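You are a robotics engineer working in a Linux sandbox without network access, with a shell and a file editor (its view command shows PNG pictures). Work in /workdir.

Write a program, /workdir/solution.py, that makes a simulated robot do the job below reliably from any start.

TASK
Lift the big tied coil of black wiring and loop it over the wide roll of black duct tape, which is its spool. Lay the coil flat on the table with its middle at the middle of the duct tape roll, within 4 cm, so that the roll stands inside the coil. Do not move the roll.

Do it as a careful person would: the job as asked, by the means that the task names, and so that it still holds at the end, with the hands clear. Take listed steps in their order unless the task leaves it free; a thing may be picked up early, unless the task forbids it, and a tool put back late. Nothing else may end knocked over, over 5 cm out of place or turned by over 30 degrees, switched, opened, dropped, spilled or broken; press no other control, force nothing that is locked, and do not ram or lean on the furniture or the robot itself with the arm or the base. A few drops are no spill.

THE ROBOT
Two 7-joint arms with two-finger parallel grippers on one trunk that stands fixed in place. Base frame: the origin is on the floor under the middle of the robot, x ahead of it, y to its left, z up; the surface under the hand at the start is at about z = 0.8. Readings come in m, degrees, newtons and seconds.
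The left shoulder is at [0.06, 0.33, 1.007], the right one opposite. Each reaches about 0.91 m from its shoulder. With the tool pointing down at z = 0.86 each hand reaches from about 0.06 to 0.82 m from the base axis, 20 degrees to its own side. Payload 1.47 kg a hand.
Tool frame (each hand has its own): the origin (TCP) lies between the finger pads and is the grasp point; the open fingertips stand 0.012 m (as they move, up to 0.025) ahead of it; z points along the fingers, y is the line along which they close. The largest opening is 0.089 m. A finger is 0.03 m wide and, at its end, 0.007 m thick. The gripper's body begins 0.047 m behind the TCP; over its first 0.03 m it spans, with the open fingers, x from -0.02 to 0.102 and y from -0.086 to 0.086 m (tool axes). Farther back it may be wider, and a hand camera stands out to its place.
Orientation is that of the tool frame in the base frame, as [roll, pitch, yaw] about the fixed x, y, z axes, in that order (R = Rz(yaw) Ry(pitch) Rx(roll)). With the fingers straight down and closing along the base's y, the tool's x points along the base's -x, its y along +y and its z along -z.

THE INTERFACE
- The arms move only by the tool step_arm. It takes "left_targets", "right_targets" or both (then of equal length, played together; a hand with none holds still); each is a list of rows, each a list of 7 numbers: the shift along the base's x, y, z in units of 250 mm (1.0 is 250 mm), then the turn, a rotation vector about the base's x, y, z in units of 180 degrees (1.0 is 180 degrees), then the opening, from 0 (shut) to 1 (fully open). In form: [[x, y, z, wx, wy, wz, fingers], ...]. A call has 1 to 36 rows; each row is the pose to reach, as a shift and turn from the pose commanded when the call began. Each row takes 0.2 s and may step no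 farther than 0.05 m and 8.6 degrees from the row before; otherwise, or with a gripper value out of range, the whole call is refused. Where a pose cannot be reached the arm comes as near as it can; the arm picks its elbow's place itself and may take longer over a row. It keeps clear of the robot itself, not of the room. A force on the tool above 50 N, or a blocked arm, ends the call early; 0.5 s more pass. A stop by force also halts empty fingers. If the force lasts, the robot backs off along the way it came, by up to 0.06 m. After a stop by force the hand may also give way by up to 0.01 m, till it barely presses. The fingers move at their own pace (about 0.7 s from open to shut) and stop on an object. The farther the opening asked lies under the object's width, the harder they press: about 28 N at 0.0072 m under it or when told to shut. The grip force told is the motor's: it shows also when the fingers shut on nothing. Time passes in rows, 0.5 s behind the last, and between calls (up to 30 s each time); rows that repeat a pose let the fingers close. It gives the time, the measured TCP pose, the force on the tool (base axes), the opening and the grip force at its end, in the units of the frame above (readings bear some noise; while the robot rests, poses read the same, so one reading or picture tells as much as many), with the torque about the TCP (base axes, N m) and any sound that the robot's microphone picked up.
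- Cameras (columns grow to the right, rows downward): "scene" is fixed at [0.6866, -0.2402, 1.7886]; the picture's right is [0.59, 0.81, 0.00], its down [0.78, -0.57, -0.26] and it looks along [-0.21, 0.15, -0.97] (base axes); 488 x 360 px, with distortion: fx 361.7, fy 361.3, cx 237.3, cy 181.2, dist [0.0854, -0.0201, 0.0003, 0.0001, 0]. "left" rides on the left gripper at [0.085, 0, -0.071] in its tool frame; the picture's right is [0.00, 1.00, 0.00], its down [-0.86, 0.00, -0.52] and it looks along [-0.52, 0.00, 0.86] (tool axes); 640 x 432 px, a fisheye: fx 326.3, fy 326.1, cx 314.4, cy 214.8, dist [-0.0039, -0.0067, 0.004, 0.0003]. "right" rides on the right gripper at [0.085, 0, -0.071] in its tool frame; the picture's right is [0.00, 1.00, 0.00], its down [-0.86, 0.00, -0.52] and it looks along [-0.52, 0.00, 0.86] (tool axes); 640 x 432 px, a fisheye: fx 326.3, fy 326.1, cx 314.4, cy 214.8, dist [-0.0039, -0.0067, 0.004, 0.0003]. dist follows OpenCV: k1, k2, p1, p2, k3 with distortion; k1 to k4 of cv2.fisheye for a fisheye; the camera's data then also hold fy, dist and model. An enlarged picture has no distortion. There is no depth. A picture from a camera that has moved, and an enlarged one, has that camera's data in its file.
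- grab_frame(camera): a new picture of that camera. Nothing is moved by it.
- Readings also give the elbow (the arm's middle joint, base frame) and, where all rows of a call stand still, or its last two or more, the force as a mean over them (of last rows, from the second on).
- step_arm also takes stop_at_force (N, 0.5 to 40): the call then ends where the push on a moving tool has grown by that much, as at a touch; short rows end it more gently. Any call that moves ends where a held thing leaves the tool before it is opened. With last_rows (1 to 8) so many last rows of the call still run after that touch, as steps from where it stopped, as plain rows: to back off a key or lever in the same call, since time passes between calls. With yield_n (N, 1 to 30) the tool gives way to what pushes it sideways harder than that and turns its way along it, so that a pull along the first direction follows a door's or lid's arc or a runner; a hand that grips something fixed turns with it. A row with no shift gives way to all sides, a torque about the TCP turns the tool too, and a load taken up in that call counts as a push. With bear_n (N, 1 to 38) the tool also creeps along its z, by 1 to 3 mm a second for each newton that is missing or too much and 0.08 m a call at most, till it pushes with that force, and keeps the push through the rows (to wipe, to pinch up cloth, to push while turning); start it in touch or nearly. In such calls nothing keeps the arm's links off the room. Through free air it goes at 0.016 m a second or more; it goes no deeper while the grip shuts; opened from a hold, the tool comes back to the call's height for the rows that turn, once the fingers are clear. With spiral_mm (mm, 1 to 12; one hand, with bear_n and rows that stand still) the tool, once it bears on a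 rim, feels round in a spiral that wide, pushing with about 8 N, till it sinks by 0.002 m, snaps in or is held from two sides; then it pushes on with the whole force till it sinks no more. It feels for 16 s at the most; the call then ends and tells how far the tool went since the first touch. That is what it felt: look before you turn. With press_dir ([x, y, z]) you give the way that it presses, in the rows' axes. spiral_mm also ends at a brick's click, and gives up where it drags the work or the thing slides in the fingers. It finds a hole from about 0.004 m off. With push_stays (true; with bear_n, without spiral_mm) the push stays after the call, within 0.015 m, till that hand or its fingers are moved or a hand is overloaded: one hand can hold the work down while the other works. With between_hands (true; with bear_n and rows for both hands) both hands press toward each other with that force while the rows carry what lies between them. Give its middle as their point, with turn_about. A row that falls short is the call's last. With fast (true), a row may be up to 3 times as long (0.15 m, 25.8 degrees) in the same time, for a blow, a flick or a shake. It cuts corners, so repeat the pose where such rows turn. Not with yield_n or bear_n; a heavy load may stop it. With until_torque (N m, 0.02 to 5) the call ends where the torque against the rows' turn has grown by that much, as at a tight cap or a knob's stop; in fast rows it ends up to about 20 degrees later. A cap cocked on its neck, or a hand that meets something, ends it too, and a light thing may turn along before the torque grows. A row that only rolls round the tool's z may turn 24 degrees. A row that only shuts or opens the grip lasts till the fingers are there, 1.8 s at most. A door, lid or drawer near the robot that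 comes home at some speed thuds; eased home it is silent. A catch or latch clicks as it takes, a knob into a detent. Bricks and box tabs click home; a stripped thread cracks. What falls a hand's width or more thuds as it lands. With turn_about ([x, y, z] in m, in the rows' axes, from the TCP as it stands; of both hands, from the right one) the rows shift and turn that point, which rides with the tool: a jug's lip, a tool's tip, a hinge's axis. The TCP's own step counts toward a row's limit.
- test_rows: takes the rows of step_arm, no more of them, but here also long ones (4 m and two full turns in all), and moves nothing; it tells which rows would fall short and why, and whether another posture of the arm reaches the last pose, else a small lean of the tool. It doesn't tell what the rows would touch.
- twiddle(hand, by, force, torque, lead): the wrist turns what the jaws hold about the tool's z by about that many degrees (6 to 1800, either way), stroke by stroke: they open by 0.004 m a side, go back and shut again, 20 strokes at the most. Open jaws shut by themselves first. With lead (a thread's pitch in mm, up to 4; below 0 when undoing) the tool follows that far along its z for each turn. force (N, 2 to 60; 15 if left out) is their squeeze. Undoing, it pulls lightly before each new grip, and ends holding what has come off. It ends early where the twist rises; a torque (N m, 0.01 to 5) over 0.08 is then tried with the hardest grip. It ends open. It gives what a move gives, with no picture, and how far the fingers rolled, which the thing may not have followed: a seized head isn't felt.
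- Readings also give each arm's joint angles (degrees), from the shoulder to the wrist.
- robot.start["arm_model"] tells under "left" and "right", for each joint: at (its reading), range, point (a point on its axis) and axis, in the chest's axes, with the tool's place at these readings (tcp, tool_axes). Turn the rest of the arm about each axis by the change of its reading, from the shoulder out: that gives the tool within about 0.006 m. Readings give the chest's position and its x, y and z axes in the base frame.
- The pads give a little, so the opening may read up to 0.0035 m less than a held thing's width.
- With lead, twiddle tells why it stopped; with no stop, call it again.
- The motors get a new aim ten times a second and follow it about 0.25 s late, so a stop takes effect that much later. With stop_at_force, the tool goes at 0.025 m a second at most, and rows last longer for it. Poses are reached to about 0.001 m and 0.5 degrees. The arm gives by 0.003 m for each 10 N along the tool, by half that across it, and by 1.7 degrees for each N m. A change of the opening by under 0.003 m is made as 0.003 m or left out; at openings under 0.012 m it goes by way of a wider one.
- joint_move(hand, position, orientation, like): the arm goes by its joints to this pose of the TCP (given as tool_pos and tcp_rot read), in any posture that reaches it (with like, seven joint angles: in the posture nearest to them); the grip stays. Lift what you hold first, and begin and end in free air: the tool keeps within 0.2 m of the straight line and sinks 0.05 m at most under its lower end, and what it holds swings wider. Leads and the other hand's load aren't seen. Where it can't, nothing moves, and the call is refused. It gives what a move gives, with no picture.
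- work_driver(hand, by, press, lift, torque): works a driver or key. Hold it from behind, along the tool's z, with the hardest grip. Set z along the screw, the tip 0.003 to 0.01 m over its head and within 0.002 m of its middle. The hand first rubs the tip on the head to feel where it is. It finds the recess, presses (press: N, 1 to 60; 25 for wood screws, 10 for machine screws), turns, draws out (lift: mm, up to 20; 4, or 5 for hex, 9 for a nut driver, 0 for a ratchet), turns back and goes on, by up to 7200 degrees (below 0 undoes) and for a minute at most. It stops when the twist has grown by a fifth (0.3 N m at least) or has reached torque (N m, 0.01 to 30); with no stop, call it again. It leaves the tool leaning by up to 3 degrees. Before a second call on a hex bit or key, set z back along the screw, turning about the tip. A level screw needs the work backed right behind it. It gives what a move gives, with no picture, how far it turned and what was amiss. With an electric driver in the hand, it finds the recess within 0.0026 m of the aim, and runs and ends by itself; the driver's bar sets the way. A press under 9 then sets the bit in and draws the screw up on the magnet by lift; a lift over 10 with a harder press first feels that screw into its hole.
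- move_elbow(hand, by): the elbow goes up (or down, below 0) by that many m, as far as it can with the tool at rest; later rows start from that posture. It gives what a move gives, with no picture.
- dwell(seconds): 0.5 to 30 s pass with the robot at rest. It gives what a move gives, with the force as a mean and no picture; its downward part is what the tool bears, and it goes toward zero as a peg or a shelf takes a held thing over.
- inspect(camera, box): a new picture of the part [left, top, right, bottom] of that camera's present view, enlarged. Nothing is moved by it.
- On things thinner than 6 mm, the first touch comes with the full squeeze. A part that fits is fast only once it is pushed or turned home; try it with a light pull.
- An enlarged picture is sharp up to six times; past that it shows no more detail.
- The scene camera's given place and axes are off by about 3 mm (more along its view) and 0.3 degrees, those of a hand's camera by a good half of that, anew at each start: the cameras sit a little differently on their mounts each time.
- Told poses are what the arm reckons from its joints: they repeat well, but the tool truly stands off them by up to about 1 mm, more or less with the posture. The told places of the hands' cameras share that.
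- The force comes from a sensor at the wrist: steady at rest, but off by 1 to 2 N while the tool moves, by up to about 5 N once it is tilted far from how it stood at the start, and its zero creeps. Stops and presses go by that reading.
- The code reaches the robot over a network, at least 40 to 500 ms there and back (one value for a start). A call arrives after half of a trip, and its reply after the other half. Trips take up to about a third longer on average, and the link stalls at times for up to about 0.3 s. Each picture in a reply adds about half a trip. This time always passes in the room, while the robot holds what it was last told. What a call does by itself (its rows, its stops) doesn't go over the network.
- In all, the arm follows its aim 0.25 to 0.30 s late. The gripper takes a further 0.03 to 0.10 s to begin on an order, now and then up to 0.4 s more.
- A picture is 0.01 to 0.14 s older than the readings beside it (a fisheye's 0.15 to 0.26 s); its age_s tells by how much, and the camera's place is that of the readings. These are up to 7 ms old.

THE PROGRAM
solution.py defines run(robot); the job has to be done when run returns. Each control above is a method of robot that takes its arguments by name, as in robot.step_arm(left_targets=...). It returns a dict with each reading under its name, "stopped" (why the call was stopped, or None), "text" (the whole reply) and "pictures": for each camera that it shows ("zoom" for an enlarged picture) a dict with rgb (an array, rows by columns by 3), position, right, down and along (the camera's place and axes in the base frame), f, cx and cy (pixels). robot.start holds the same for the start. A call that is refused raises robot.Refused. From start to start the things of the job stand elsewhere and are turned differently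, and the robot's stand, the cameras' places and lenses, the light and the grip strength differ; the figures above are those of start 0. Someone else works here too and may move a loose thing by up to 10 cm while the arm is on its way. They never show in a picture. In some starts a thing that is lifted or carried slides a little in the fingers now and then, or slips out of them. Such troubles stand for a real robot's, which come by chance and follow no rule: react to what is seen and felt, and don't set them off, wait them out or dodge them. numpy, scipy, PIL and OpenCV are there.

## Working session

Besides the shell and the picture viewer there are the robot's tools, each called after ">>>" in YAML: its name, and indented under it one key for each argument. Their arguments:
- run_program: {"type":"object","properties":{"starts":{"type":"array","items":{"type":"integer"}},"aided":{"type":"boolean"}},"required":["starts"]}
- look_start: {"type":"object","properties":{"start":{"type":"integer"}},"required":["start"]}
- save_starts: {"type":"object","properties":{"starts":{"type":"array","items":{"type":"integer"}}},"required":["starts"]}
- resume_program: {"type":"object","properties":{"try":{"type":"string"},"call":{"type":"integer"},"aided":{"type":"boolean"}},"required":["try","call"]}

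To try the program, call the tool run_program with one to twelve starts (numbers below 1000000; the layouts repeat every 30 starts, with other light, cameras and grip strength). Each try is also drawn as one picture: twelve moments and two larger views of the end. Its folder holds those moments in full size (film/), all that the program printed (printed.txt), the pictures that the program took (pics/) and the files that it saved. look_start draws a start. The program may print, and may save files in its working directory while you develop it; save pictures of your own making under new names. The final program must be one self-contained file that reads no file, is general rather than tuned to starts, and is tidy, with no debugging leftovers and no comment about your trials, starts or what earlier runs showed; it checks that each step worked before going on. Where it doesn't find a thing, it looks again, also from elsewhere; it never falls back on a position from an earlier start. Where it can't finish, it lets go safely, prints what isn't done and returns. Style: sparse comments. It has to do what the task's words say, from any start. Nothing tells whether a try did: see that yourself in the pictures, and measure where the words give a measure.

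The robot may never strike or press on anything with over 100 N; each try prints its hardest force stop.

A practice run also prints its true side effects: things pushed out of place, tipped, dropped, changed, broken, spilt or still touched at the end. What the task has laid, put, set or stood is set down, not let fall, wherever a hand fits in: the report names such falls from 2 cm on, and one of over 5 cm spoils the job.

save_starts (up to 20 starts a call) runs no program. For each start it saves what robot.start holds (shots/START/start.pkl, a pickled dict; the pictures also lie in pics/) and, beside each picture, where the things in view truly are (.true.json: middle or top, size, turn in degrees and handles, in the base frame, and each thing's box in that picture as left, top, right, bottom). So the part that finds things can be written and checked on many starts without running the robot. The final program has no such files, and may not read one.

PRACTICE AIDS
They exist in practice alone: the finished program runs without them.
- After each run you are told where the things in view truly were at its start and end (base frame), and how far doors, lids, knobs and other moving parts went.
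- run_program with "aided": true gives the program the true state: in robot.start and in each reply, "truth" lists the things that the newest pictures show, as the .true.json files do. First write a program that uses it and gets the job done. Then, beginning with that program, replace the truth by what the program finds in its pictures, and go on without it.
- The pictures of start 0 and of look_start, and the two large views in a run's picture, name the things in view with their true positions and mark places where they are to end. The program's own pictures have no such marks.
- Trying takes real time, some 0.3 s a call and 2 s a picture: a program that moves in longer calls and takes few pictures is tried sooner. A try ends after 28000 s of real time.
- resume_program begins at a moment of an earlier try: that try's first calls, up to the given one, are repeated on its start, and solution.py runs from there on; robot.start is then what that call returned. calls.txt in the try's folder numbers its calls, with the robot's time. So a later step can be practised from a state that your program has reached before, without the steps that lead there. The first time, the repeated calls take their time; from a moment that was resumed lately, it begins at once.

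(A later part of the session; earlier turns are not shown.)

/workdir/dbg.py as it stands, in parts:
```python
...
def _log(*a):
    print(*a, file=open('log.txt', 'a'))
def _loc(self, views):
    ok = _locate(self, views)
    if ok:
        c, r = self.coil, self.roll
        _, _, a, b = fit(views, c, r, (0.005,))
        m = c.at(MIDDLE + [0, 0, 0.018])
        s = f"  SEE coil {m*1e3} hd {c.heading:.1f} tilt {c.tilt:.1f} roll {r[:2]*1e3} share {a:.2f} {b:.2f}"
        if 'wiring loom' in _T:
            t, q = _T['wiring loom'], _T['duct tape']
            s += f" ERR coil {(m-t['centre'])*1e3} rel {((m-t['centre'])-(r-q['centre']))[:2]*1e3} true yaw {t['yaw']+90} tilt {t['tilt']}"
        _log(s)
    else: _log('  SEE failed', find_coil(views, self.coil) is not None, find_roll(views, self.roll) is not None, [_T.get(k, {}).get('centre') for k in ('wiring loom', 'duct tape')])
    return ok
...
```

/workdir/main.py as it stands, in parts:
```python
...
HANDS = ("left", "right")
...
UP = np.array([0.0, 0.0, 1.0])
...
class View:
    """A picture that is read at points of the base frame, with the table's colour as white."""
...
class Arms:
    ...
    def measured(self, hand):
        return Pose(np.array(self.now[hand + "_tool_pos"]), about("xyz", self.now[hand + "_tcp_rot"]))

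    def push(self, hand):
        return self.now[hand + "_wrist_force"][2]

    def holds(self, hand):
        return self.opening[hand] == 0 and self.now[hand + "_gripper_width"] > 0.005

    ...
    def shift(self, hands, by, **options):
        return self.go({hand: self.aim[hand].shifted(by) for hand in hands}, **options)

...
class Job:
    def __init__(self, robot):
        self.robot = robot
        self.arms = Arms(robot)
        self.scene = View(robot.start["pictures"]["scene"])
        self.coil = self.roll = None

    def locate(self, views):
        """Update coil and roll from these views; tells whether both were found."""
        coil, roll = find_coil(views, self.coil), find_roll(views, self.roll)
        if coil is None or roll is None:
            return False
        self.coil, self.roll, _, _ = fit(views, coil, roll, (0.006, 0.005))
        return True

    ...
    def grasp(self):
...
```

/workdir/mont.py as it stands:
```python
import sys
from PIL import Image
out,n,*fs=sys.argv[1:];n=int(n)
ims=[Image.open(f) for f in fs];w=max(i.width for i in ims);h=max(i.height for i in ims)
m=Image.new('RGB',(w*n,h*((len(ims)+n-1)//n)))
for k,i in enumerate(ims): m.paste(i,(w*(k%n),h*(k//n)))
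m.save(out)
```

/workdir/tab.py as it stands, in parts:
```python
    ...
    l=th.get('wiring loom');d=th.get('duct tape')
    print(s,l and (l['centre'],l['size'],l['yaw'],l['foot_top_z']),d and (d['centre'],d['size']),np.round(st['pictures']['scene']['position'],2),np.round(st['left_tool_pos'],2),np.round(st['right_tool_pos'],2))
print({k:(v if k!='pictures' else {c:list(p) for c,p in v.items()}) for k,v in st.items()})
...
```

```bash
cd /workdir; for d in $(ls -d runs/*|tail -2); do echo $d; cat $d/log.txt | tr -s ' ' | head -45; done
```

```text
runs/008_start0
 SEE coil [700.4 6.8 818.2] hd 0.6 tilt 0.3 roll [ 425.8 -102.4] share 1.00 1.00 ERR coil [0.4 1.8 0.2] rel [0.6 2.1] true yaw 0.0 tilt 0
#1 t5.8 [ 483.3 216. 1032.3] F[0.0, -0.1, 0.3] Mz-0.01 w88.9 | [ 494.3 -252.6 1025.6] F[0.2, -0.3, -0.1] Mz0.02 w88.9 
#2 t8.2 [ 520.3 262.6 1020.2] F[0.0, 0.1, 0.6] Mz-0.01 w88.9 | [ 520. -277.6 1019.7] F[-0.3, -0.4, 0.0] Mz0.0 w88.9 
#3 t11.7 [590. 113.1 894. ] F[0.2, 0.2, 0.3] Mz0.0 w48.4 | [ 773.9 -106.5 896.4] F[-0.1, -0.3, -0.1] Mz0.01 w48.1 
 SEE failed True False [[0.7, 0.005, 0.818], [0.426, -0.102, 0.824]]
#7 t17.3 [ 499.6 279.3 1080. ] F[0.0, 0.0, 0.7] Mz0.01 w48.4 | [ 500.2 -278.6 1080.4] F[-0.2, -0.6, 0.0] Mz0.02 w48.1 
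 SEE coil [700.3 6.1 825.7] hd 0.2 tilt 2.8 roll [ 426.6 -101.5] share 1.00 1.00 ERR coil [0.3 1.1 7.7] rel [-0.3 0.7] true yaw 0.0 tilt 0
#12 t23.3 [ 520.4 261.5 1020.6] F[0.2, 0.1, 0.3] Mz0.0 w48.4 | [ 520.3 -277.3 1019.9] F[-0.2, -0.5, -0.1] Mz0.02 w48.1 
#13 t26.7 [591.3 112.8 894.6] F[0.5, 0.2, 0.0] Mz-0.01 w48.4 | [ 774.3 -107.9 896.8] F[-0.3, -0.2, -0.6] Mz0.0 w48.1 
 SEE failed True False [[0.7, 0.005, 0.818], [0.426, -0.102, 0.824]]
#17 t32.3 [ 500.2 279.7 1079.9] F[0.2, 0.2, 0.6] Mz0.0 w48.4 | [ 500.5 -278.9 1080.3] F[-0.3, -0.2, 0.0] Mz0.0 w48.1 
 SEE coil [700.3 6.3 825.4] hd 0.2 tilt 2.8 roll [ 426.6 -101.6] share 1.00 1.00 ERR coil [0.3 1.3 7.4] rel [-0.3 0.8] true yaw 0.0 tilt 0
#22 t38.2 [ 520.1 262.1 1020.2] F[0.2, -0.1, 0.3] Mz0.0 w48.4 | [ 520.5 -277.7 1019.8] F[-0.2, -0.4, -0.3] Mz0.01 w48.1 
#23 t41.6 [591.6 113.3 894.2] F[-0.1, 0.0, 0.1] Mz0.0 w48.4 | [ 774.3 -107.4 896.8] F[-0.3, -0.5, -0.3] Mz0.01 w48.1 
 SEE failed True False [[0.7, 0.005, 0.818], [0.426, -0.102, 0.824]]
#27 t46.5 [ 499.5 278.9 1079.3] F[0.3, 0.2, 0.1] Mz0.0 w48.4 | [ 499.8 -279.3 1080.3] F[-0.6, -0.2, -0.3] Mz0.0 w48.1 
 SEE coil [700.4 6.1 825.4] hd -0.0 tilt 2.7 roll [ 426.8 -101.6] share 1.00 1.00 ERR coil [0.4 1.1 7.4] rel [-0.4 0.6] true yaw 0.0 tilt 0
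#32 t53.2 [ 520.1 262. 1020.1] F[0.0, 0.1, 0.0] Mz0.0 w48.4 | [ 520. -278.1 1020.2] F[-0.1, -0.2, -0.1] Mz0.01 w48.1 
#33 t55.9 [592.2 113.1 894.2] F[0.2, 0.1, 0.1] Mz0.0 w48.4 | [ 773.2 -108.9 895.1] F[-0.1, -0.5, -0.6] Mz0.0 w48.1 
 SEE failed True False [[0.7, 0.005, 0.818], [0.426, -0.102, 0.824]]
#37 t61.0 [ 500.3 279.3 1080.2] F[0.6, -0.1, 0.8] Mz0.0 w48.4 | [ 499.6 -280.2 1079.6] F[-0.3, -0.4, -0.2] Mz0.0 w48.1 
 SEE coil [700.4 6.1 825.5] hd -0.0 tilt 2.7 roll [ 426.7 -101.5] share 1.00 1.00 ERR coil [0.4 1.1 7.5] rel [-0.4 0.6] true yaw 0.0 tilt 0
#42 t67.0 [ 519.9 261.5 1021. ] F[0.3, 0.3, 0.2] Mz0.0 w48.4 | [ 519.9 -277.3 1020.2] F[-0.2, 0.0, -0.2] Mz0.0 w48.1 
#43 t70.3 [592.2 112.8 894. ] F[0.2, 0.3, 0.2] Mz0.0 w48.4 | [ 773.6 -108. 896.1] F[-0.2, -0.4, -0.4] Mz0.02 w48.1 
 SEE failed True False [[0.7, 0.005, 0.818], [0.426, -0.102, 0.824]]
#47 t76.0 [ 499.8 279.5 1080. ] F[0.2, -0.1, 0.6] Mz0.02 w48.4 | [ 500.7 -279.5 1080.7] F[-0.4, -0.4, -0.4] Mz0.0 w48.1 
 SEE coil [700.3 5.9 825.5] hd -0.1 tilt 2.6 roll [ 426.7 -101.7] share 1.00 1.00 ERR coil [0.3 0.9 7.5] rel [-0.4 0.6] true yaw 0.0 tilt 0
#52 t79.5 [ 499.7 279.5 1080. ] F[-0.1, 0.0, 0.6] Mz0.02 w48.4 | [ 500.7 -279.5 1080.7] F[-0.3, -0.5, -0.5] Mz0.0 w48.1 
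#53 t80.5 [ 499.7 279.5 1080. ] F[0.0, -0.1, 0.7] Mz0.02 w48.4 | [ 500.7 -279.5 1080.7] F[-0.4, -0.4, -0.4] Mz0.0 w48.1 
 SEE coil [700.4 5.9 825.2] hd -0.1 tilt 2.5 roll [ 426.7 -101.7] share 1.00 1.00 ERR coil [0.4 0.9 7.2] rel [-0.3 0.6] true yaw 0.0 tilt 0
#57 t85.4 [ 520.5 261.6 1020.2] F[0.0, 0.1, -0.1] Mz-0.01 w48.4 | [ 520.9 -277.9 1020.4] F[-0.2, -0.5, -0.2] Mz0.01 w48.1 
#58 t88.8 [592.7 113.3 894.1] F[0.4, 0.1, 0.0] Mz-0.01 w48.4 | [ 773.3 -107.8 896.5] F[-0.1, -0.3, -0.2] Mz0.0 w48.1 
 SEE failed True False [[0.7, 0.005, 0.818], [0.426, -0.102, 0.824]]
#62 t94.4 [ 499.6 279.8 1080. ] F[-0.5, 0.2, 0.4] Mz0.03 w48.4 | [ 500.4 -280.2 1079.9] F[-0.2, -0.8, -0.3] Mz0.02 w48.1 
 SEE coil [700.6 6.1 825.3] hd -0.2 tilt 2.4 roll [ 426.9 -101.5] share 1.00 1.00 ERR coil [0.6 1.1 7.3] rel [-0.3 0.5] true yaw 0.0 tilt 0
#67 t100.4 [ 520. 262. 1020.1] F[0.0, 0.3, 0.6] Mz0.0 w48.4 | [ 520.8 -277.9 1020. ] F[-0.6, -0.3, 0.1] Mz0.0 w48.1 
#68 t103.8 [592.5 113.3 894. ] F[0.0, 0.0, 0.2] Mz0.0 w48.4 | [ 773.3 -107.2 896.9] F[-0.2, -0.1, -0.1] Mz0.01 w48.1 
 SEE failed True False [[0.7, 0.005, 0.818], [0.426, -0.102, 0.824]]
#72 t109.5 [ 499.9 279.3 1079.9] F[-0.2, 0.3, 0.5] Mz0.02 w48.4 | [ 500. -279.8 1080.7] F[-0.1, -0.5, -0.2] Mz0.01 w48.1 
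 SEE coil [700.4 6.1 825.2] hd 0.0 tilt 2.8 roll [ 426.8 -101.6] share 1.00 1.00 ERR coil [0.4 1.1 7.2] rel [-0.4 0.7] true yaw 0.0 tilt 0
#77 t115.4 [ 519.7 261.6 1020.4] F[0.2, -0.4, 0.6] Mz0.0 w48.4 | [ 519.7 -277.9 1020.6] F[-0.7, -0.2, -0.2] Mz0.0 w48.1 
#78 t118.7 [592.1 113. 894.2] F[0.0, 0.1, 0.0] Mz0.0 w48.4 | [ 773.7 -107.2 897.1] F[-0.1, -0.2, -0.1] Mz0.01 w48.1 
 SEE failed True False [[0.7, 0.005, 0.818], [0.426, -0.102, 0.824]]
#82 t124.5 [ 500. 279.7 1080. ] F[-0.5, -0.2, 0.6] Mz0.05 w48.4 | [ 499.6 -279.4 1080. ] F[-0.2, -0.7, 0.0] Mz0.02 w48.1 
 SEE coil [700.1 6.2 826. ] hd 0.1 tilt 3.0 roll [ 426.6 -101.3] share 1.00 1.00 ERR coil [0.1 1.2 8. ] rel [-0.5 0.5] true yaw 0.0 tilt 0
runs/008_start7
 SEE coil [715.6 -42.4 816.9] hd 89.1 tilt 0.4 roll [465.2 -4.1] share 1.00 1.00 ERR coil [-0.4 0.6 -1.1] rel [-0.6 1.7] true yaw 89.0 tilt 0
#1 t5.7 [ 499. 177.9 1022.8] F[-0.6, -0.8, 1.2] Mz0.07 w88.7 | [ 486.6 -305.2 1036.7] F[0.2, -0.1, -0.6] Mz0.0 w88.7 
#2 t8.2 [ 520.1 203.8 1020.3] F[-0.5, -1.5, 0.3] Mz0.14 w88.7 | [ 520.4 -336.3 1020.5] F[0.0, 0.1, 0.0] Mz-0.01 w88.7 
#3 t10.8 [831.1 28.1 902.1] F[0.1, -1.3, 1.7] Mz0.09 w48.1 | [ 607.1 -149.4 894.4] F[0.0, 0.0, 0.0] Mz0.0 w47.7 
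 SEE coil [714.2 -42. 818.9] hd 88.7 tilt 1.9 roll [464.3 -3. ] share 1.00 1.00 ERR coil [-1.8 1. 0.9] rel [-1.1 1. ] true yaw 89.0 tilt 0
#7 t12.2 [829.4 28.6 873.5] F[-0.3, -1.4, 0.2] Mz0.13 w48.1 | [ 604.3 -147.9 869.7] F[-0.1, -0.1, 0.0] Mz0.0 w47.7 
#8 t14.4 [829.6 28.9 833.9] F[-0.3, -1.3, 0.6] Mz0.11 w47.7 | [ 604. -147.7 829.3] F[0.0, -0.1, 0.0] Mz0.01 w47.7 
#9 t16.3 [830.1 28.7 827.4] F[-0.2, -1.5, 1.1] Mz0.11 w48.1 | [ 604.2 -147.8 829.5] F[-0.1, 0.1, -0.1] Mz0.0 w47.7 stopped in row 7 (left hand): the force on the tool changed by as much as w 
#10 t17.1 [829.9 28.8 828.5] F[-0.2, -1.6, 0.4] Mz0.12 w48.1 | [ 604.2 -147.8 829.5] F[-0.1, 0.1, -0.1] Mz0.0 w47.7 
#11 t19.0 [830. 28.7 828.8] F[-0.2, -1.5, 0.4] Mz0.11 w47.7 | [ 604.6 -147.3 822.3] F[-0.4, 0.0, 0.6] Mz-0.01 w48.1 stopped in row 7 (right hand): the force on the tool changed by as much as 
#12 t19.8 [830. 28.8 828.8] F[-0.2, -1.6, 0.4] Mz0.12 w47.7 | [ 604.1 -147.7 823.7] F[0.0, 0.1, 0.1] Mz-0.01 w47.7 
#13 t21.0 [829.8 28. 829.3] F[-2.3, -2.1, 1.4] Mz0.11 w23.2 | [ 604.4 -147.7 824.7] F[0.7, 0.0, 1.1] Mz-0.24 w26.8 
#14 t22.8 [829.5 28.1 893.9] F[-2.8, -2.7, -3.0] Mz0.37 w23.2 | [ 604.5 -147.9 891.4] F[2.5, 1.1, -5.2] Mz-0.4 w26.8 
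 SEE coil [715. -41.6 877.6] hd 89.8 tilt 4.5 roll [465.2 -4. ] share 0.84 1.00 ERR coil [-2. 1.4 -7.4] rel [-2.1 2.4] true yaw 89.0 tilt 0
#18 t24.1 [830.4 26.6 903.3] F[-0.9, -1.8, -3.1] Mz0.48 w23.2 | [ 605.5 -149.4 898.2] F[0.9, 0.9, -4.1] Mz-0.31 w26.8 
 SEE coil [715.5 -42.7 889.2] hd 89.5 tilt 1.5 roll [465. -4.] share 0.80 1.00 ERR coil [-1.5 1.3 -3.8] rel [-1.4 2.3] true yaw 89.0 tilt 4
#22 t27.2 [563.5 111.7 903.6] F[-3.4, -2.0, -3.7] Mz0.6 w23.2 | [339.4 -65.6 899. ] F[2.7, 0.8, -3.5] Mz-0.8 w26.8 
 SEE coil [449.1 41.6 894.3] hd 89.2 tilt 4.0 roll [464.8 -2.6] share 0.80 1.00 ERR coil [-0.9 1.6 0.3] rel [-0.7 1.2] true yaw 90.0 tilt 5
#26 t30.7 [565.1 112.7 843.5] F[-4.1, -2.1, -3.4] Mz0.26 w22.8 | [340. -63. 841.2] F[3.5, 0.8, -4.0] Mz-0.58 w26.8 
 SEE coil [448.9 45.1 822.8] hd 89.7 tilt 2.5 roll [464.3 -2.6] share 0.82 1.00 ERR coil [-2.1 3.1 -9.2] rel [-1.4 2.7] true yaw 89.0 tilt 2
#30 t32.7 [575.8 95.6 844.1] F[-2.9, -2.7, -3.9] Mz0.58 w22.8 | [350.7 -80.3 841.4] F[2.5, 1.3, -3.6] Mz-0.6 w26.8 
 SEE coil [460.1 27.8 824.8] hd 89.2 tilt 1.8 roll [464.4 -2.5] share 0.82 1.00 ERR coil [-1.9 2.8 -8.2] rel [-1.3 2.3] true yaw 89.0 tilt 2
#34 t33.9 [576.1 94.4 844.6] F[-3.0, -2.4, -4.0] Mz0.57 w22.8 | [350.8 -81.3 841.5] F[2.7, 1.2, -3.3] Mz-0.69 w26.8 
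#35 t35.9 [576. 94.5 830.7] F[-2.5, -1.7, -3.4] Mz0.35 w22.8 | [350.8 -81.4 828. ] F[2.9, -0.9, -1.5] Mz-0.57 w26.8 stopped in row 7 (right hand): the force on the tool changed by as much as 
#36 t37.0 [575.6 95. 829.9] F[-1.9, -1.5, -2.6] Mz0.31 w22.8 | [350.8 -81.4 827.8] F[0.9, -0.2, -1.7] Mz-0.52 w26.8 stopped in row 3 (right hand): the force on the tool changed by as much as 
#37 t38.2 [576.1 94.6 830. ] F[-1.7, -1.2, -2.5] Mz0.29 w22.8 | [351. -81.4 827.9] F[1.1, 0.5, -2.2] Mz-0.56 w26.8 stopped in row 3 (left hand): the force on the tool changed by as much as w 
#38 t39.3 [575.6 94.9 829.8] F[-1.2, -1.5, -3.1] Mz0.43 w22.8 | [350.9 -81.7 827.9] F[0.4, -0.1, -2.2] Mz-0.5 w26.8 stopped in row 3 (right hand): the force on the tool changed by as much as 
#39 t40.5 [575.6 94.8 829.8] F[-2.0, -1.8, -2.7] Mz0.57 w22.8 | [350.9 -81.7 827.8] F[0.7, 0.3, -2.4] Mz-0.55 w26.8 stopped in row 3 (left hand): the force on the tool changed by as much as w 
#40 t41.5 [575.5 94.8 829.9] F[-1.5, -1.2, -3.1] Mz0.29 w22.8 | [351.1 -82. 827.9] F[1.1, -0.2, -3.7] Mz-0.43 w26.8 stopped in row 2 (right hand): the force on the tool changed by as much as 
#41 t42.6 [575.6 94.7 829.8] F[-0.8, -1.4, -3.5] Mz0.56 w22.8 | [350.8 -81.5 828. ] F[0.3, 0.1, -3.5] Mz-0.46 w26.8 stopped in row 3 (right hand): the force on the tool changed by as much as 
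#42 t43.7 [575.6 94.8 829.8] F[-3.1, -0.8, -0.8] Mz0.41 w22.8 | [350.9 -81.7 827.9] F[0.0, -0.1, -2.2] Mz-0.48 w26.8 stopped in row 2 (right hand): the force on the tool changed by as much as 
#43 t45.1 [576.1 94.5 829.4] F[-0.4, -1.4, 0.2] Mz0.12 w47.7 | [350.3 -80.8 828. ] F[-0.1, 0.1, 0.1] Mz-0.01 w48.1 
#44 t46.9 [575.8 94.5 959.6] F[-0.4, -1.2, -0.1] Mz0.1 w47.7 | [349.9 -81.4 960. ] F[0.2, 0.3, 0.0] Mz0.0 w48.5 
 SEE coil [460.6 25.7 816.9] hd 88.1 tilt 0.4 roll [464.9 -2.8] share 1.00 1.00 ERR coil [-1.4 1.7 -1.1] rel [-1.3 1.5] true yaw 89.0 tilt 0
```

```bash
cd /workdir; cat runs/008_start0/log.txt | tr -s ' ' | sed 's/: the force on the tool.*//; s/ Mz[-0-9.]*//g' > /tmp/l; grep -n "left the tool" /tmp/l | cut -c1-40; n=$(grep -n "left the tool" /tmp/l | head -1 | cut -d: -f1); sed -n "$((n-9)),$((n+6))p" /tmp/l; tail -24 /tmp/l | cut -c1-170; cd runs/008_start0/pics; python3 /workdir/mont.py /workdir/pics/a.png 3 $(ls *.png | sed -n '4,6p') $(ls ../../008_start7/pics/*.png | sed -n '13,15p')
```

```text
83:#152 t219.6 [369. 23.1 890. ] F[-0.4,
100:#173 t250.8 [384.1 32.3 876.8] F[-0.
122:#199 t287.8 [380.4 30.5 892.2] F[0.0
#139 t204.0 [588.9 112.5 822.7] F[-0.1, 0.0, 0.7] w48.4 | [ 771. -108.5 830.5] F[-0.3, -0.7, -0.2] w48.1 stopped in row 6 (left hand)
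#140 t205.1 [588.7 112.5 823.8] F[0.1, -0.3, -0.1] w48.4 | [ 771. -108.5 830.5] F[-0.3, -0.6, -0.2] w48.1 
#141 t207.1 [588.7 112.5 823.7] F[0.1, -0.3, -0.1] w48.4 | [ 771.1 -108.6 824.8] F[-0.4, -0.5, 0.7] w48.1 stopped in row 6 (right hand)
#142 t208.2 [588.8 112.5 823.7] F[0.1, -0.4, -0.3] w48.4 | [ 770.9 -108.7 825.8] F[-0.1, -0.6, -0.2] w48.1 
#143 t209.3 [590.5 111.5 824.9] F[3.2, -1.5, 0.2] w26.8 | [ 770.5 -108.3 826.8] F[-2.7, -0.3, 0.7] w24.4 
#144 t211.3 [589.7 112.7 890.7] F[4.5, -1.5, -4.9] w26.8 | [ 768.5 -108.2 888.9] F[-3.7, 0.7, -4.6] w23.9 
 SEE coil [703.1 6.7 876.9] hd -2.5 tilt 5.4 roll [427.4 -99.8] share 0.64 0.53 ERR coil [ 4.1 0.7 -3.1] rel [ 2.7 -1.5] true yaw -1.0 tilt 0
#148 t214.5 [587.3 113.1 889.5] F[3.3, -0.4, -3.2] w26.8 | [ 765.6 -107.8 904.3] F[-4.0, -0.9, -4.3] w23.9 
 SEE coil [701.6 5.9 889.5] hd -4.0 tilt 1.4 roll [ 427.5 -100.1] share 0.54 0.56 ERR coil [ 3.6 -1.1 0.5] rel [ 2. -3.] true yaw -1.0 tilt 5
#152 t219.6 [369. 23.1 890. ] F[-0.4, -0.2, 0.1] w0.0 | [ 550.7 -198.2 908.1] F[-0.4, -1.3, -2.2] w22.9 stopped in row 9 (left hand): the held thing left the tool; the commanded p 
#153 t221.1 [369.1 23.1 889.9] F[-0.5, -0.2, 0.1] w48.1 | [ 550.8 -198. 908.1] F[-0.2, -1.0, -2.8] w22.9 
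#154 t226.3 [369.1 23. 889.9] F[-0.5, -0.3, -0.1] w48.1 | [ 550.9 -198.5 843.4] F[0.2, -3.5, -3.4] w22.9 
#155 t228.4 [369.1 23. 889.9] F[-0.3, -0.3, 0.0] w48.1 | [ 550.9 -198.6 832.1] F[-0.6, -1.5, -1.3] w22.9 stopped in row 7 (right hand)
#156 t229.7 [369.1 23.1 889.9] F[-0.5, -0.6, 0.1] w48.1 | [ 550.9 -198.5 832.1] F[-0.7, -1.8, 0.1] w22.9 stopped in row 3 (right hand)
#157 t231.2 [369.1 23.1 889.9] F[-0.5, -0.6, 0.1] w48.1 | [ 550.7 -197.7 832.1] F[-0.1, -0.5, -0.2] w47.6 
#158 t233.2 [368.9 22.9 960.2] F[0.2, -0.4, -0.2] w48.1 | [ 550.3 -198.1 960.1] F[-0.1, -0.5, -0.2] w47.6 
#266 t379.8 [368.5 22.6 827.4] F[2.0, -3.2, -2.3] w26.5 | [ 543.1 -203.7 829.9] F[-0.5, 0.5, 1.0] w26.0 stopped in row 3 (left hand)
#267 t380.9 [368.5 22.7 827.4] F[-2.5, 0.9, 5.2] w26.5 | [ 543. -203.6 829.8] F[-1.2, 0.4, 0.6] w26.0 stopped in row 2 (left hand)
#268 t382.1 [369.2 23.5 827.5] F[-0.4, -0.5, 0.3] w48.1 | [ 543. -203.6 829.8] F[-0.1, -0.1, 0.0] w48.4 
#269 t384.1 [369.2 23.9 960.3] F[-0.4, -0.7, 0.1] w48.1 | [ 542.6 -203.6 959.3] F[-0.3, -0.1, -0.2] w48.4 
 SEE coil [473.7 -85.3 817.8] hd 0.1 tilt 1.1 roll [ 415.4 -106.3] share 0.78 1.00 ERR coil [-2.3 0.7 -0.2] rel [-2.7 -0. ] true yaw 1.0 tilt 0
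#273 t386.6 [364.9 23.1 894.6] F[-0.4, -0.4, 0.3] w48.1 | [ 545.8 -200.7 894.7] F[0.1, 0.1, -0.1] w48.4 
 SEE coil [473. -86.9 820.5] hd -0.7 tilt 2.5 roll [ 415.3 -106.7] share 0.60 1.00 ERR coil [-3. -0.9 2.5] rel [-3.3 -1.2] true yaw 1.0 tilt 0
#277 t389.5 [366.5 23.6 869.2] F[-0.5, -0.8, -0.1] w48.1 | [ 543.3 -203.1 869. ] F[-0.5, -0.6, -0.1] w48.4 
#278 t391.9 [366.2 23.7 828.9] F[-0.5, -0.4, 0.1] w48.1 | [ 543.4 -202.8 829.1] F[-0.5, -0.4, 0.1] w48.4 
#279 t393.9 [366.5 23. 823. ] F[-0.5, -0.1, 1.2] w48.1 | [ 543.3 -202.9 829.4] F[-0.3, -0.1, 0.2] w48.4 stopped in row 6 (left hand)
#280 t394.9 [366.4 23. 824.1] F[-0.4, -0.5, 0.3] w48.1 | [ 543.4 -202.9 829.4] F[-0.2, 0.1, 0.1] w48.4 
#281 t396.9 [366.5 23.1 824.1] F[-0.3, -0.4, 0.2] w48.1 | [ 543.9 -203. 822.5] F[-0.2, 0.0, 0.2] w48.4 stopped in row 6 (right hand)
#282 t397.9 [366.5 23.1 824.1] F[-0.2, -0.5, 0.0] w48.1 | [ 543.8 -202.8 823.6] F[0.0, 0.1, 0.0] w48.4 
#283 t399.1 [367.2 22. 825.1] F[3.1, -3.0, 0.6] w26.8 | [ 543.7 -202.4 824.8] F[0.8, 1.7, 2.5] w25.5 
#284 t401.1 [367.3 23.5 889.3] F[1.9, -4.9, -5.2] w26.8 | [ 542.8 -201.9 887.1] F[-1.8, 3.6, -2.8] w25.5 
 SEE failed False True [[0.475, -0.084, 0.881], [0.415, -0.107, 0.824]]
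 SEE failed False True [[0.475, -0.084, 0.88], [0.415, -0.107, 0.824]]
#291 t411.6 [367.8 22.8 826.7] F[1.1, -3.7, -3.3] w26.8 | [ 543.8 -202. 824.9] F[-1.5, 1.5, 0.4] w25.5 stopped in row 22 (right hand)
#292 t413.1 [367.6 22.7 825.5] F[-1.0, -0.9, -0.3] w26.8 | [ 543.8 -201.9 824.8] F[-0.7, 0.4, -0.1] w25.5 stopped in row 2 (left hand)
#293 t414.3 [367.1 23.5 825.2] F[-0.4, -0.3, 0.0] w48.1 | [ 543.8 -201.9 824.8] F[-0.1, -0.3, 0.2] w48.1 
#294 t416.3 [367.1 24.3 959.8] F[-0.2, -0.2, -0.2] w48.1 | [ 543.2 -201.6 959.7] F[0.3, 0.2, -0.3] w48.1 
 SEE coil [473.2 -84.8 817.8] hd 0.3 tilt 1.0 roll [ 415.4 -106.3] share 0.82 1.00 ERR coil [-1.8 0.2 -0.2] rel [-2.2 -0.6] true yaw 1.0 tilt 0
#298 t418.5 [367.1 23.8 959.9] F[-0.1, -0.3, -0.1] w48.1 | [ 543.6 -201.7 959.9] F[0.1, 0.0, -0.1] w48.1 
#299 t419.5 [367.1 23.8 959.9] F[-0.2, -0.5, -0.1] w48.1 | [ 543.6 -201.7 959.9] F[0.2, 0.0, -0.3] w48.1 
```

View /workdir/pics/a.png

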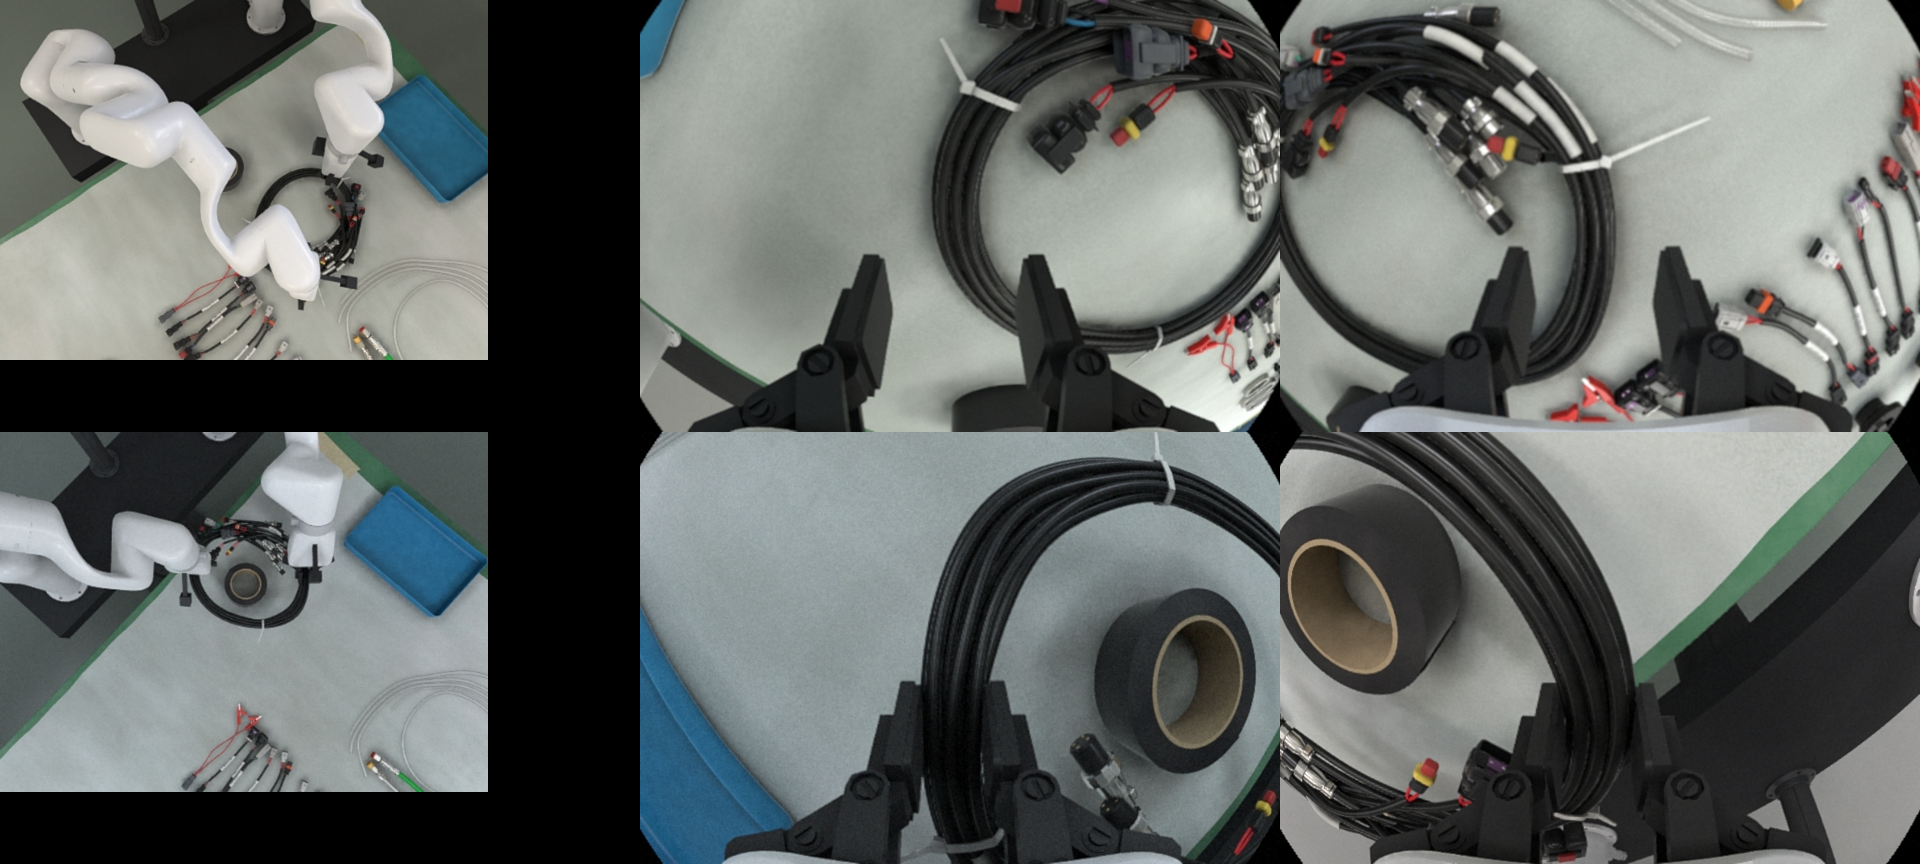

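```bash
cd /workdir; sed -n '90,92p;97,101p;117,123p' /tmp/l | cut -c1-170; cat main.py dbg.py - > solution.py <<'E'
def run(robot):
    job=Job(robot);arms=job.arms
    job.locate([View(p) for p in robot.start["pictures"].values()])
    job.search=lambda:None
    job.grasp()
    def rep(tag):
        n=arms.now
        t=[t for t in n['truth'] if t['name']=='wiring loom'][0]
        m=(arms.measured('left').pos+arms.measured('right').pos)/2
        _log(tag,n['clock'],(np.array(t['centre'])-m)*1e3,t['tilt'],round((t['foot_top_z'][1]-t['foot_top_z'][0])*1e3),[(n[h+'_wrist_force'],n[h+'_gripper_width']) for h in HANDS],(n['stopped'] or '')[:60])
        return all(arms.holds(h) for h in HANDS)
    rep('grip')
    arms.shift(HANDS,0.03*UP,step=0.01);rep('up')
    arms.shift(HANDS,0.04*UP,step=0.01);rep('up')
    for st in (0.008,0.015,0.03,0.045):
        for sg in (-1,1):
            arms.shift(HANDS,np.array([sg*0.24,0,0]),step=st)
            if not rep(f'{st}'): return
E
```

```text
 SEE coil [486.5 -80.4 816.8] hd -2.1 tilt 0.3 roll [ 415.4 -106.5] share 0.66 1.00 ERR coil [-0.5 1.6 -1.2] rel [-0.9 1. ] true yaw -2.0 tilt 0
#162 t235.9 [381.8 31.4 894.2] F[0.1, -0.4, 0.1] w48.1 | [ 552.4 -198.2 893.8] F[0.1, -0.2, -0.3] w47.6 
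 SEE coil [484.1 -83.3 818.7] hd -4.0 tilt 2.0 roll [ 415.4 -106.9] share 0.60 1.00 ERR coil [-2.9 -1.3 0.7] rel [-3.3 -1.5] true yaw -2.0 tilt 0
#170 t246.4 [383.7 31.8 823.8] F[0.2, -0.3, 0.2] w48.1 | [ 547.2 -203.2 822.8] F[-0.5, -0.4, 0.4] w47.6 stopped in row 7 (right hand)
#171 t247.4 [383.7 31.8 823.8] F[0.2, -0.4, 0.3] w48.1 | [ 547.3 -203.1 823.7] F[-0.2, -0.1, -0.3] w47.6 
#172 t249.2 [383.8 31.7 825.2] F[-0.2, 0.5, 5.0] w26.8 | [ 547. -202.4 824.8] F[1.5, 1.3, 1.5] w26.0 
#173 t250.8 [384.1 32.3 876.8] F[-0.1, -0.3, 0.2] w0.0 | [ 546.3 -202.8 876.2] F[-0.4, 1.6, -5.0] w25.5 stopped in row 5 (left hand): the held thing left the tool; the co
#174 t252.2 [384.1 32.2 876.6] F[-0.2, -0.4, 0.1] w48.1 | [ 546.5 -202.9 876. ] F[-0.3, 0.0, -3.2] w25.5 
#194 t279.9 [380. 30.5 823.1] F[-0.1, -0.3, 0.6] w48.1 | [ 543.8 -204.7 829.3] F[-0.1, -0.1, -0.2] w48.1 stopped in row 5 (left hand)
#195 t280.9 [380. 30.5 823.9] F[-0.2, -0.1, 0.0] w48.1 | [ 543.8 -204.7 829.3] F[0.0, 0.0, -0.1] w48.1 
#196 t283.0 [380. 30.4 823.9] F[-0.1, -0.1, 0.1] w48.1 | [ 543.9 -204.6 822.4] F[0.1, -0.3, 0.6] w48.1 stopped in row 6 (right hand)
#197 t284.0 [380. 30.4 823.9] F[-0.2, -0.3, 0.1] w48.1 | [ 543.9 -204.8 823.7] F[0.1, -0.3, -0.1] w48.1 
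#198 t285.8 [380.6 30.1 825.4] F[0.6, -0.8, 2.2] w26.8 | [ 543.6 -204. 824.5] F[0.7, 0.0, -0.3] w26.5 
#199 t287.8 [380.4 30.5 892.2] F[0.0, 0.2, 0.5] w0.0 | [ 543.8 -204.6 891.5] F[-0.4, 0.3, -3.9] w25.5 stopped in row 6 (left hand): the held thing left the tool; the comm
#200 t289.2 [380.5 30.2 892.2] F[0.2, 0.0, 0.4] w47.3 | [ 544. -204.5 891.6] F[0.4, -0.1, -4.3] w25.5 
```

>>> run_program:
  starts: [0,3,20]
  aided: true

```text
start 0: the program ran to its end; ended at 56 s after 20 calls; force stops 0; side effects: loom is still touched; picture: runs/009_start0/film.png
truly, at the start (base frame, m): wiring loom middle [0.7, 0.005, 0.818], turned -90.0 degrees; table edge strip top [0.37, -0.35, 0.8], turned -90.0 degrees; duct tape middle [0.426, -0.102, 0.824], turned -90.0 degrees; clip jaw lever middle [0.635, -0.21, 0.804], turned to -0.0 degrees (shut 0.0, open 26.0); crocodile clip middle [0.635, -0.223, 0.804], turned -90.0 degrees; clip jaw lever middle [0.67, -0.204, 0.804], turned to -0.0 degrees (shut 0.0, open 26.0); crocodile clip middle [0.676, -0.213, 0.804], turned -90.0 degrees; two-clip lead middle [0.654, -0.323, 0.802]; A15 big round plug middle [0.694, -0.236, 0.809], turned 5.0 degrees; two-clip lead middle [0.661, -0.325, 0.803]; A14 big round plug middle [0.72, -0.239, 0.809], turned -1.0 degrees; A15 unit injector lead middle [0.695, -0.329, 0.804]; sensor lead housing middle [0.743, -0.254, 0.807], turned -4.0 degrees; two-clip lead housing middle [0.651, -0.434, 0.808], turned -179.0 degrees; A14 unit pump lead middle [0.727, -0.328, 0.804]; A12 grey plug middle [0.768, -0.243, 0.807], turned 20.0 degrees
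truly, at the end (base frame, m): wiring loom middle [0.696, 0.007, 0.847], turned -91.0 degrees; table edge strip top [0.37, -0.35, 0.8], turned -90.0 degrees; A11 pale grey plug middle [0.797, -0.229, 0.807], turned 29.0 degrees; A12 grey plug middle [0.768, -0.243, 0.807], turned 20.0 degrees; A14 big round plug middle [0.72, -0.239, 0.809], turned -1.0 degrees; A10 orange-sealed plug middle [0.82, -0.235, 0.806], turned 21.0 degrees; clip jaw lever middle [0.67, -0.204, 0.804], turned to -0.0 degrees (shut 0.0, open 26.0); sensor lead housing middle [0.743, -0.254, 0.807], turned -4.0 degrees; crocodile clip middle [0.676, -0.213, 0.804], turned -90.0 degrees; A15 big round plug middle [0.694, -0.236, 0.809], turned 5.0 degrees; A09 pale grey plug middle [0.879, -0.248, 0.807], turned 18.0 degrees; clip jaw lever middle [0.635, -0.21, 0.804], turned to -0.0 degrees (shut 0.0, open 26.0); crocodile clip middle [0.635, -0.223, 0.804], turned -90.0 degrees; dust cap middle [0.961, -0.061, 0.809], turned -84.0 degrees; A08 grey and violet plug middle [0.92, -0.245, 0.807], turned -8.0 degrees; dust cap middle [0.972, -0.086, 0.808], turned -93.0 degrees
truly, parts that move: clip jaw lever turns from 0 (shut) to 26 (open) degrees: -0 at the start, -0 to -0 on the way, -0 at the end; clip jaw lever turns from 0 (shut) to 26 (open) degrees: -0 at the start, -0 to -0 on the way, -0 at the end

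start 3: the program ran to its end; ended at 29 s after 13 calls; force stops 0; side effects: none; picture: runs/009_start3/film.png
truly, at the start (base frame, m): wiring loom middle [0.75, 0.005, 0.818], turned -90.0 degrees; table edge strip top [0.42, -0.35, 0.8], turned -90.0 degrees; duct tape middle [0.469, -0.103, 0.824], turned -90.0 degrees
truly, at the end (base frame, m): wiring loom middle [0.673, 0.002, 0.818], turned -96.0 degrees; table edge strip top [0.42, -0.35, 0.8], turned -90.0 degrees; clip jaw lever middle [0.72, -0.204, 0.804], turned to -0.0 degrees (shut 0.0, open 26.0); clip jaw lever middle [0.685, -0.21, 0.804], turned to -0.0 degrees (shut 0.0, open 26.0); crocodile clip middle [0.726, -0.213, 0.804], turned -90.0 degrees; crocodile clip middle [0.685, -0.223, 0.804], turned -90.0 degrees; A15 big round plug middle [0.744, -0.236, 0.809], turned 5.0 degrees; A14 big round plug middle [0.77, -0.239, 0.809], turned -1.0 degrees; sensor lead housing middle [0.793, -0.254, 0.807], turned -4.0 degrees; A12 grey plug middle [0.818, -0.243, 0.807], turned 20.0 degrees; A11 pale grey plug middle [0.847, -0.229, 0.807], turned 29.0 degrees; A10 orange-sealed plug middle [0.87, -0.235, 0.806], turned 21.0 degrees; duct tape middle [0.469, -0.103, 0.824], turned -90.0 degrees; two-clip lead middle [0.704, -0.323, 0.802]; two-clip lead middle [0.711, -0.325, 0.803]; A15 unit injector lead middle [0.745, -0.329, 0.804]
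truly, parts that move: clip jaw lever turns from 0 (shut) to 26 (open) degrees: -0 at the start, -0 to -0 on the way, -0 at the end; clip jaw lever turns from 0 (shut) to 26 (open) degrees: -0 at the start, -0 to -0 on the way, -0 at the end

start 20: the program ran to its end; ended at 55 s after 22 calls; force stops 0; side effects: loom is still touched; picture: runs/009_start20/film.png
truly, at the start (base frame, m): wiring loom middle [0.693, -0.01, 0.818], turned 89.0 degrees; table edge strip top [0.37, -0.4, 0.8], turned -90.0 degrees; duct tape middle [0.448, -0.005, 0.824], turned -90.0 degrees; clip jaw lever middle [0.635, -0.26, 0.804], turned to -0.0 degrees (shut 0.0, open 26.0); crocodile clip middle [0.635, -0.273, 0.804], turned -90.0 degrees; clip jaw lever middle [0.669, -0.254, 0.804], turned to -0.0 degrees (shut 0.0, open 26.0)
truly, at the end (base frame, m): wiring loom middle [0.692, -0.012, 0.885], turned 88.0 degrees; table edge strip top [0.37, -0.4, 0.8], turned -90.0 degrees; A11 pale grey plug middle [0.797, -0.279, 0.807], turned 29.0 degrees; dust cap middle [0.961, -0.111, 0.809], turned -84.0 degrees; A12 grey plug middle [0.768, -0.293, 0.807], turned 20.0 degrees; A10 orange-sealed plug middle [0.82, -0.285, 0.806], turned 21.0 degrees; dust cap middle [0.972, -0.136, 0.808], turned -93.0 degrees; A14 big round plug middle [0.72, -0.289, 0.809], turned -1.0 degrees; sensor lead housing middle [0.743, -0.304, 0.807], turned -4.0 degrees; clip jaw lever middle [0.669, -0.254, 0.804], turned to -0.0 degrees (shut 0.0, open 26.0); A09 pale grey plug middle [0.879, -0.298, 0.807], turned 18.0 degrees; crocodile clip middle [0.676, -0.263, 0.804], turned -90.0 degrees; A15 big round plug middle [0.694, -0.286, 0.809], turned 5.0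 degrees; 16 mm braided hose union middle [0.996, -0.137, 0.808], turned -93.0 degrees; 18 mm pressure hose union middle [0.995, -0.107, 0.809], turned -84.0 degrees; duct tape middle [0.448, -0.005, 0.824], turned -90.0 degrees
truly, parts that move: clip jaw lever turns from 0 (shut) to 26 (open) degrees: -0 at the start, -0 to -0 on the way, -0 at the end; clip jaw lever turns from 0 (shut) to 26 (open) degrees: -0 at the start, -0 to -0 on the way, -0 at the end; clip jaw lever turns from 0 (shut) to 26 (open) degrees: -0 at the start, -0 to -0 on the way, -0 at the end
```

```bash
cd /workdir; for d in $(ls -d runs/*|tail -3); do echo $d; cat $d/log.txt | tr -s ' ' | head -45; done
```

```text
runs/009_start0
 SEE coil [700.4 6.8 818.2] hd 0.6 tilt 0.3 roll [ 425.8 -102.4] share 1.00 1.00
grip 23.6 [17.9 1.9 -8.9] 0 39 [([2.6, -1.0, 0.4], 0.0268), ([-4.8, 0.0, 2.6], 0.0252)] 
up 25.2 [18.6 1.4 -8.7] 0 40 [([3.8, -1.5, -3.9], 0.0268), ([-3.9, 1.3, -3.9], 0.0252)] 
up 26.9 [18.4 2.5 -9.1] 0 41 [([3.8, -2.0, -3.8], 0.0268), ([-4.5, 1.5, -3.7], 0.0252)] 
0.008 34.5 [18.4 1.8 -8.7] 1 43 [([3.5, -1.1, -4.5], 0.0268), ([-3.4, 0.9, -2.9], 0.0247)] 
0.008 42.2 [ 18.7 3.2 -11.7] 1 48 [([4.4, -1.0, -4.9], 0.0268), ([-4.6, 0.8, -2.9], 0.0231)] 
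0.015 46.2 [ 19.5 3.4 -12.2] 2 51 [([3.1, -0.1, -3.8], 0.0268), ([-3.1, -0.1, -3.9], 0.0231)] 
0.015 50.3 [ 19.6 3.5 -14.1] 4 68 [([4.2, -0.9, -4.1], 0.0268), ([-3.9, 0.6, -3.6], 0.0229)] 
0.03 52.6 [ 18.5 2.3 -15.5] 4 72 [([2.3, -2.3, -3.7], 0.0268), ([-2.9, 2.2, -4.0], 0.0229)] 
0.03 55.9 [ 14.4 3.5 -47.3] 13 141 [([-0.7, 1.1, -3.1], 0.026), ([-0.4, -0.5, -0.2], 0.0)] stopped in row 8 (right hand): the held thing left the tool;
runs/009_start20
 SEE coil [692.2 -11.9 819.4] hd 177.7 tilt 0.8 roll [448.5 -6.3] share 0.98 1.00
grip 21.9 [-18.8 -2.9 -8.7] 0 39 [([-0.5, 1.1, 3.2], 0.0244), ([-2.9, 0.9, -0.2], 0.026)] 
up 23.3 [-19. -2.1 -8.6] 0 40 [([2.4, -0.5, -4.4], 0.0244), ([-2.3, 0.5, -4.0], 0.026)] 
up 24.9 [-18.9 -2.5 -8.7] 0 40 [([3.5, -0.5, -4.8], 0.0244), ([-3.6, 0.7, -3.0], 0.026)] 
0.008 32.1 [-20.7 -3.2 -10.4] 1 43 [([1.2, -1.0, -4.9], 0.0239), ([-1.1, 1.0, -3.4], 0.0255)] 
0.008 39.3 [-20.9 -3.6 -9.8] 1 44 [([1.9, -0.7, -5.1], 0.0239), ([-1.9, 0.3, -2.9], 0.0255)] 
0.015 43.1 [-21.1 -3.2 -9.6] 1 45 [([2.0, -0.7, -5.0], 0.0239), ([-2.6, 0.2, -3.7], 0.0255)] 
0.015 47.2 [-20.2 -3.6 -10.4] 1 43 [([-0.1, 0.3, -4.4], 0.0239), ([-0.4, -0.1, -3.6], 0.0255)] 
0.03 49.4 [-21.2 -4.1 -10.4] 1 43 [([0.9, -0.9, -4.9], 0.0239), ([-1.3, 0.7, -3.6], 0.0255)] 
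0.03 51.6 [-20.6 -3.8 -10.1] 1 44 [([1.3, -0.7, -5.1], 0.0244), ([-1.8, 0.8, -2.8], 0.0255)] 
0.045 53.4 [-20.7 -3.9 -11. ] 0 42 [([1.4, -1.2, -3.8], 0.0239), ([-1.7, 0.9, -4.9], 0.0255)] 
0.045 55.2 [-20.5 -3.9 -11.4] 0 41 [([2.4, -0.8, -3.8], 0.0244), ([-0.7, 0.5, -2.8], 0.0255)] 
runs/009_start3
 SEE coil [750. 3.8 819.1] hd 0.2 tilt 0.5 roll [ 469.5 -105.5] share 1.00 1.00
grip 21.6 [19.8 3.8 -9.2] 0 39 [([1.1, -0.7, 1.2], 0.0269), ([-3.1, 0.2, 1.2], 0.024)] 
up 23.0 [19.6 2.9 -9.2] 1 42 [([4.0, -1.2, -3.9], 0.0269), ([-4.0, 0.9, -3.1], 0.024)] 
up 25.1 [ 27.4 5.2 -42.1] 13 144 [([0.3, 0.2, 0.1], 0.0), ([-0.3, -0.6, -3.0], 0.0224)] stopped in row 5 (left hand): the held thing left the tool; 
0.008 28.5 [ 50.9 0.6 -77.6] 0 39 [([0.0, 0.1, 0.2], 0.0), ([-0.3, -0.5, 0.5], 0.0)] stopped in row 14 (right hand): the held thing left the tool
```

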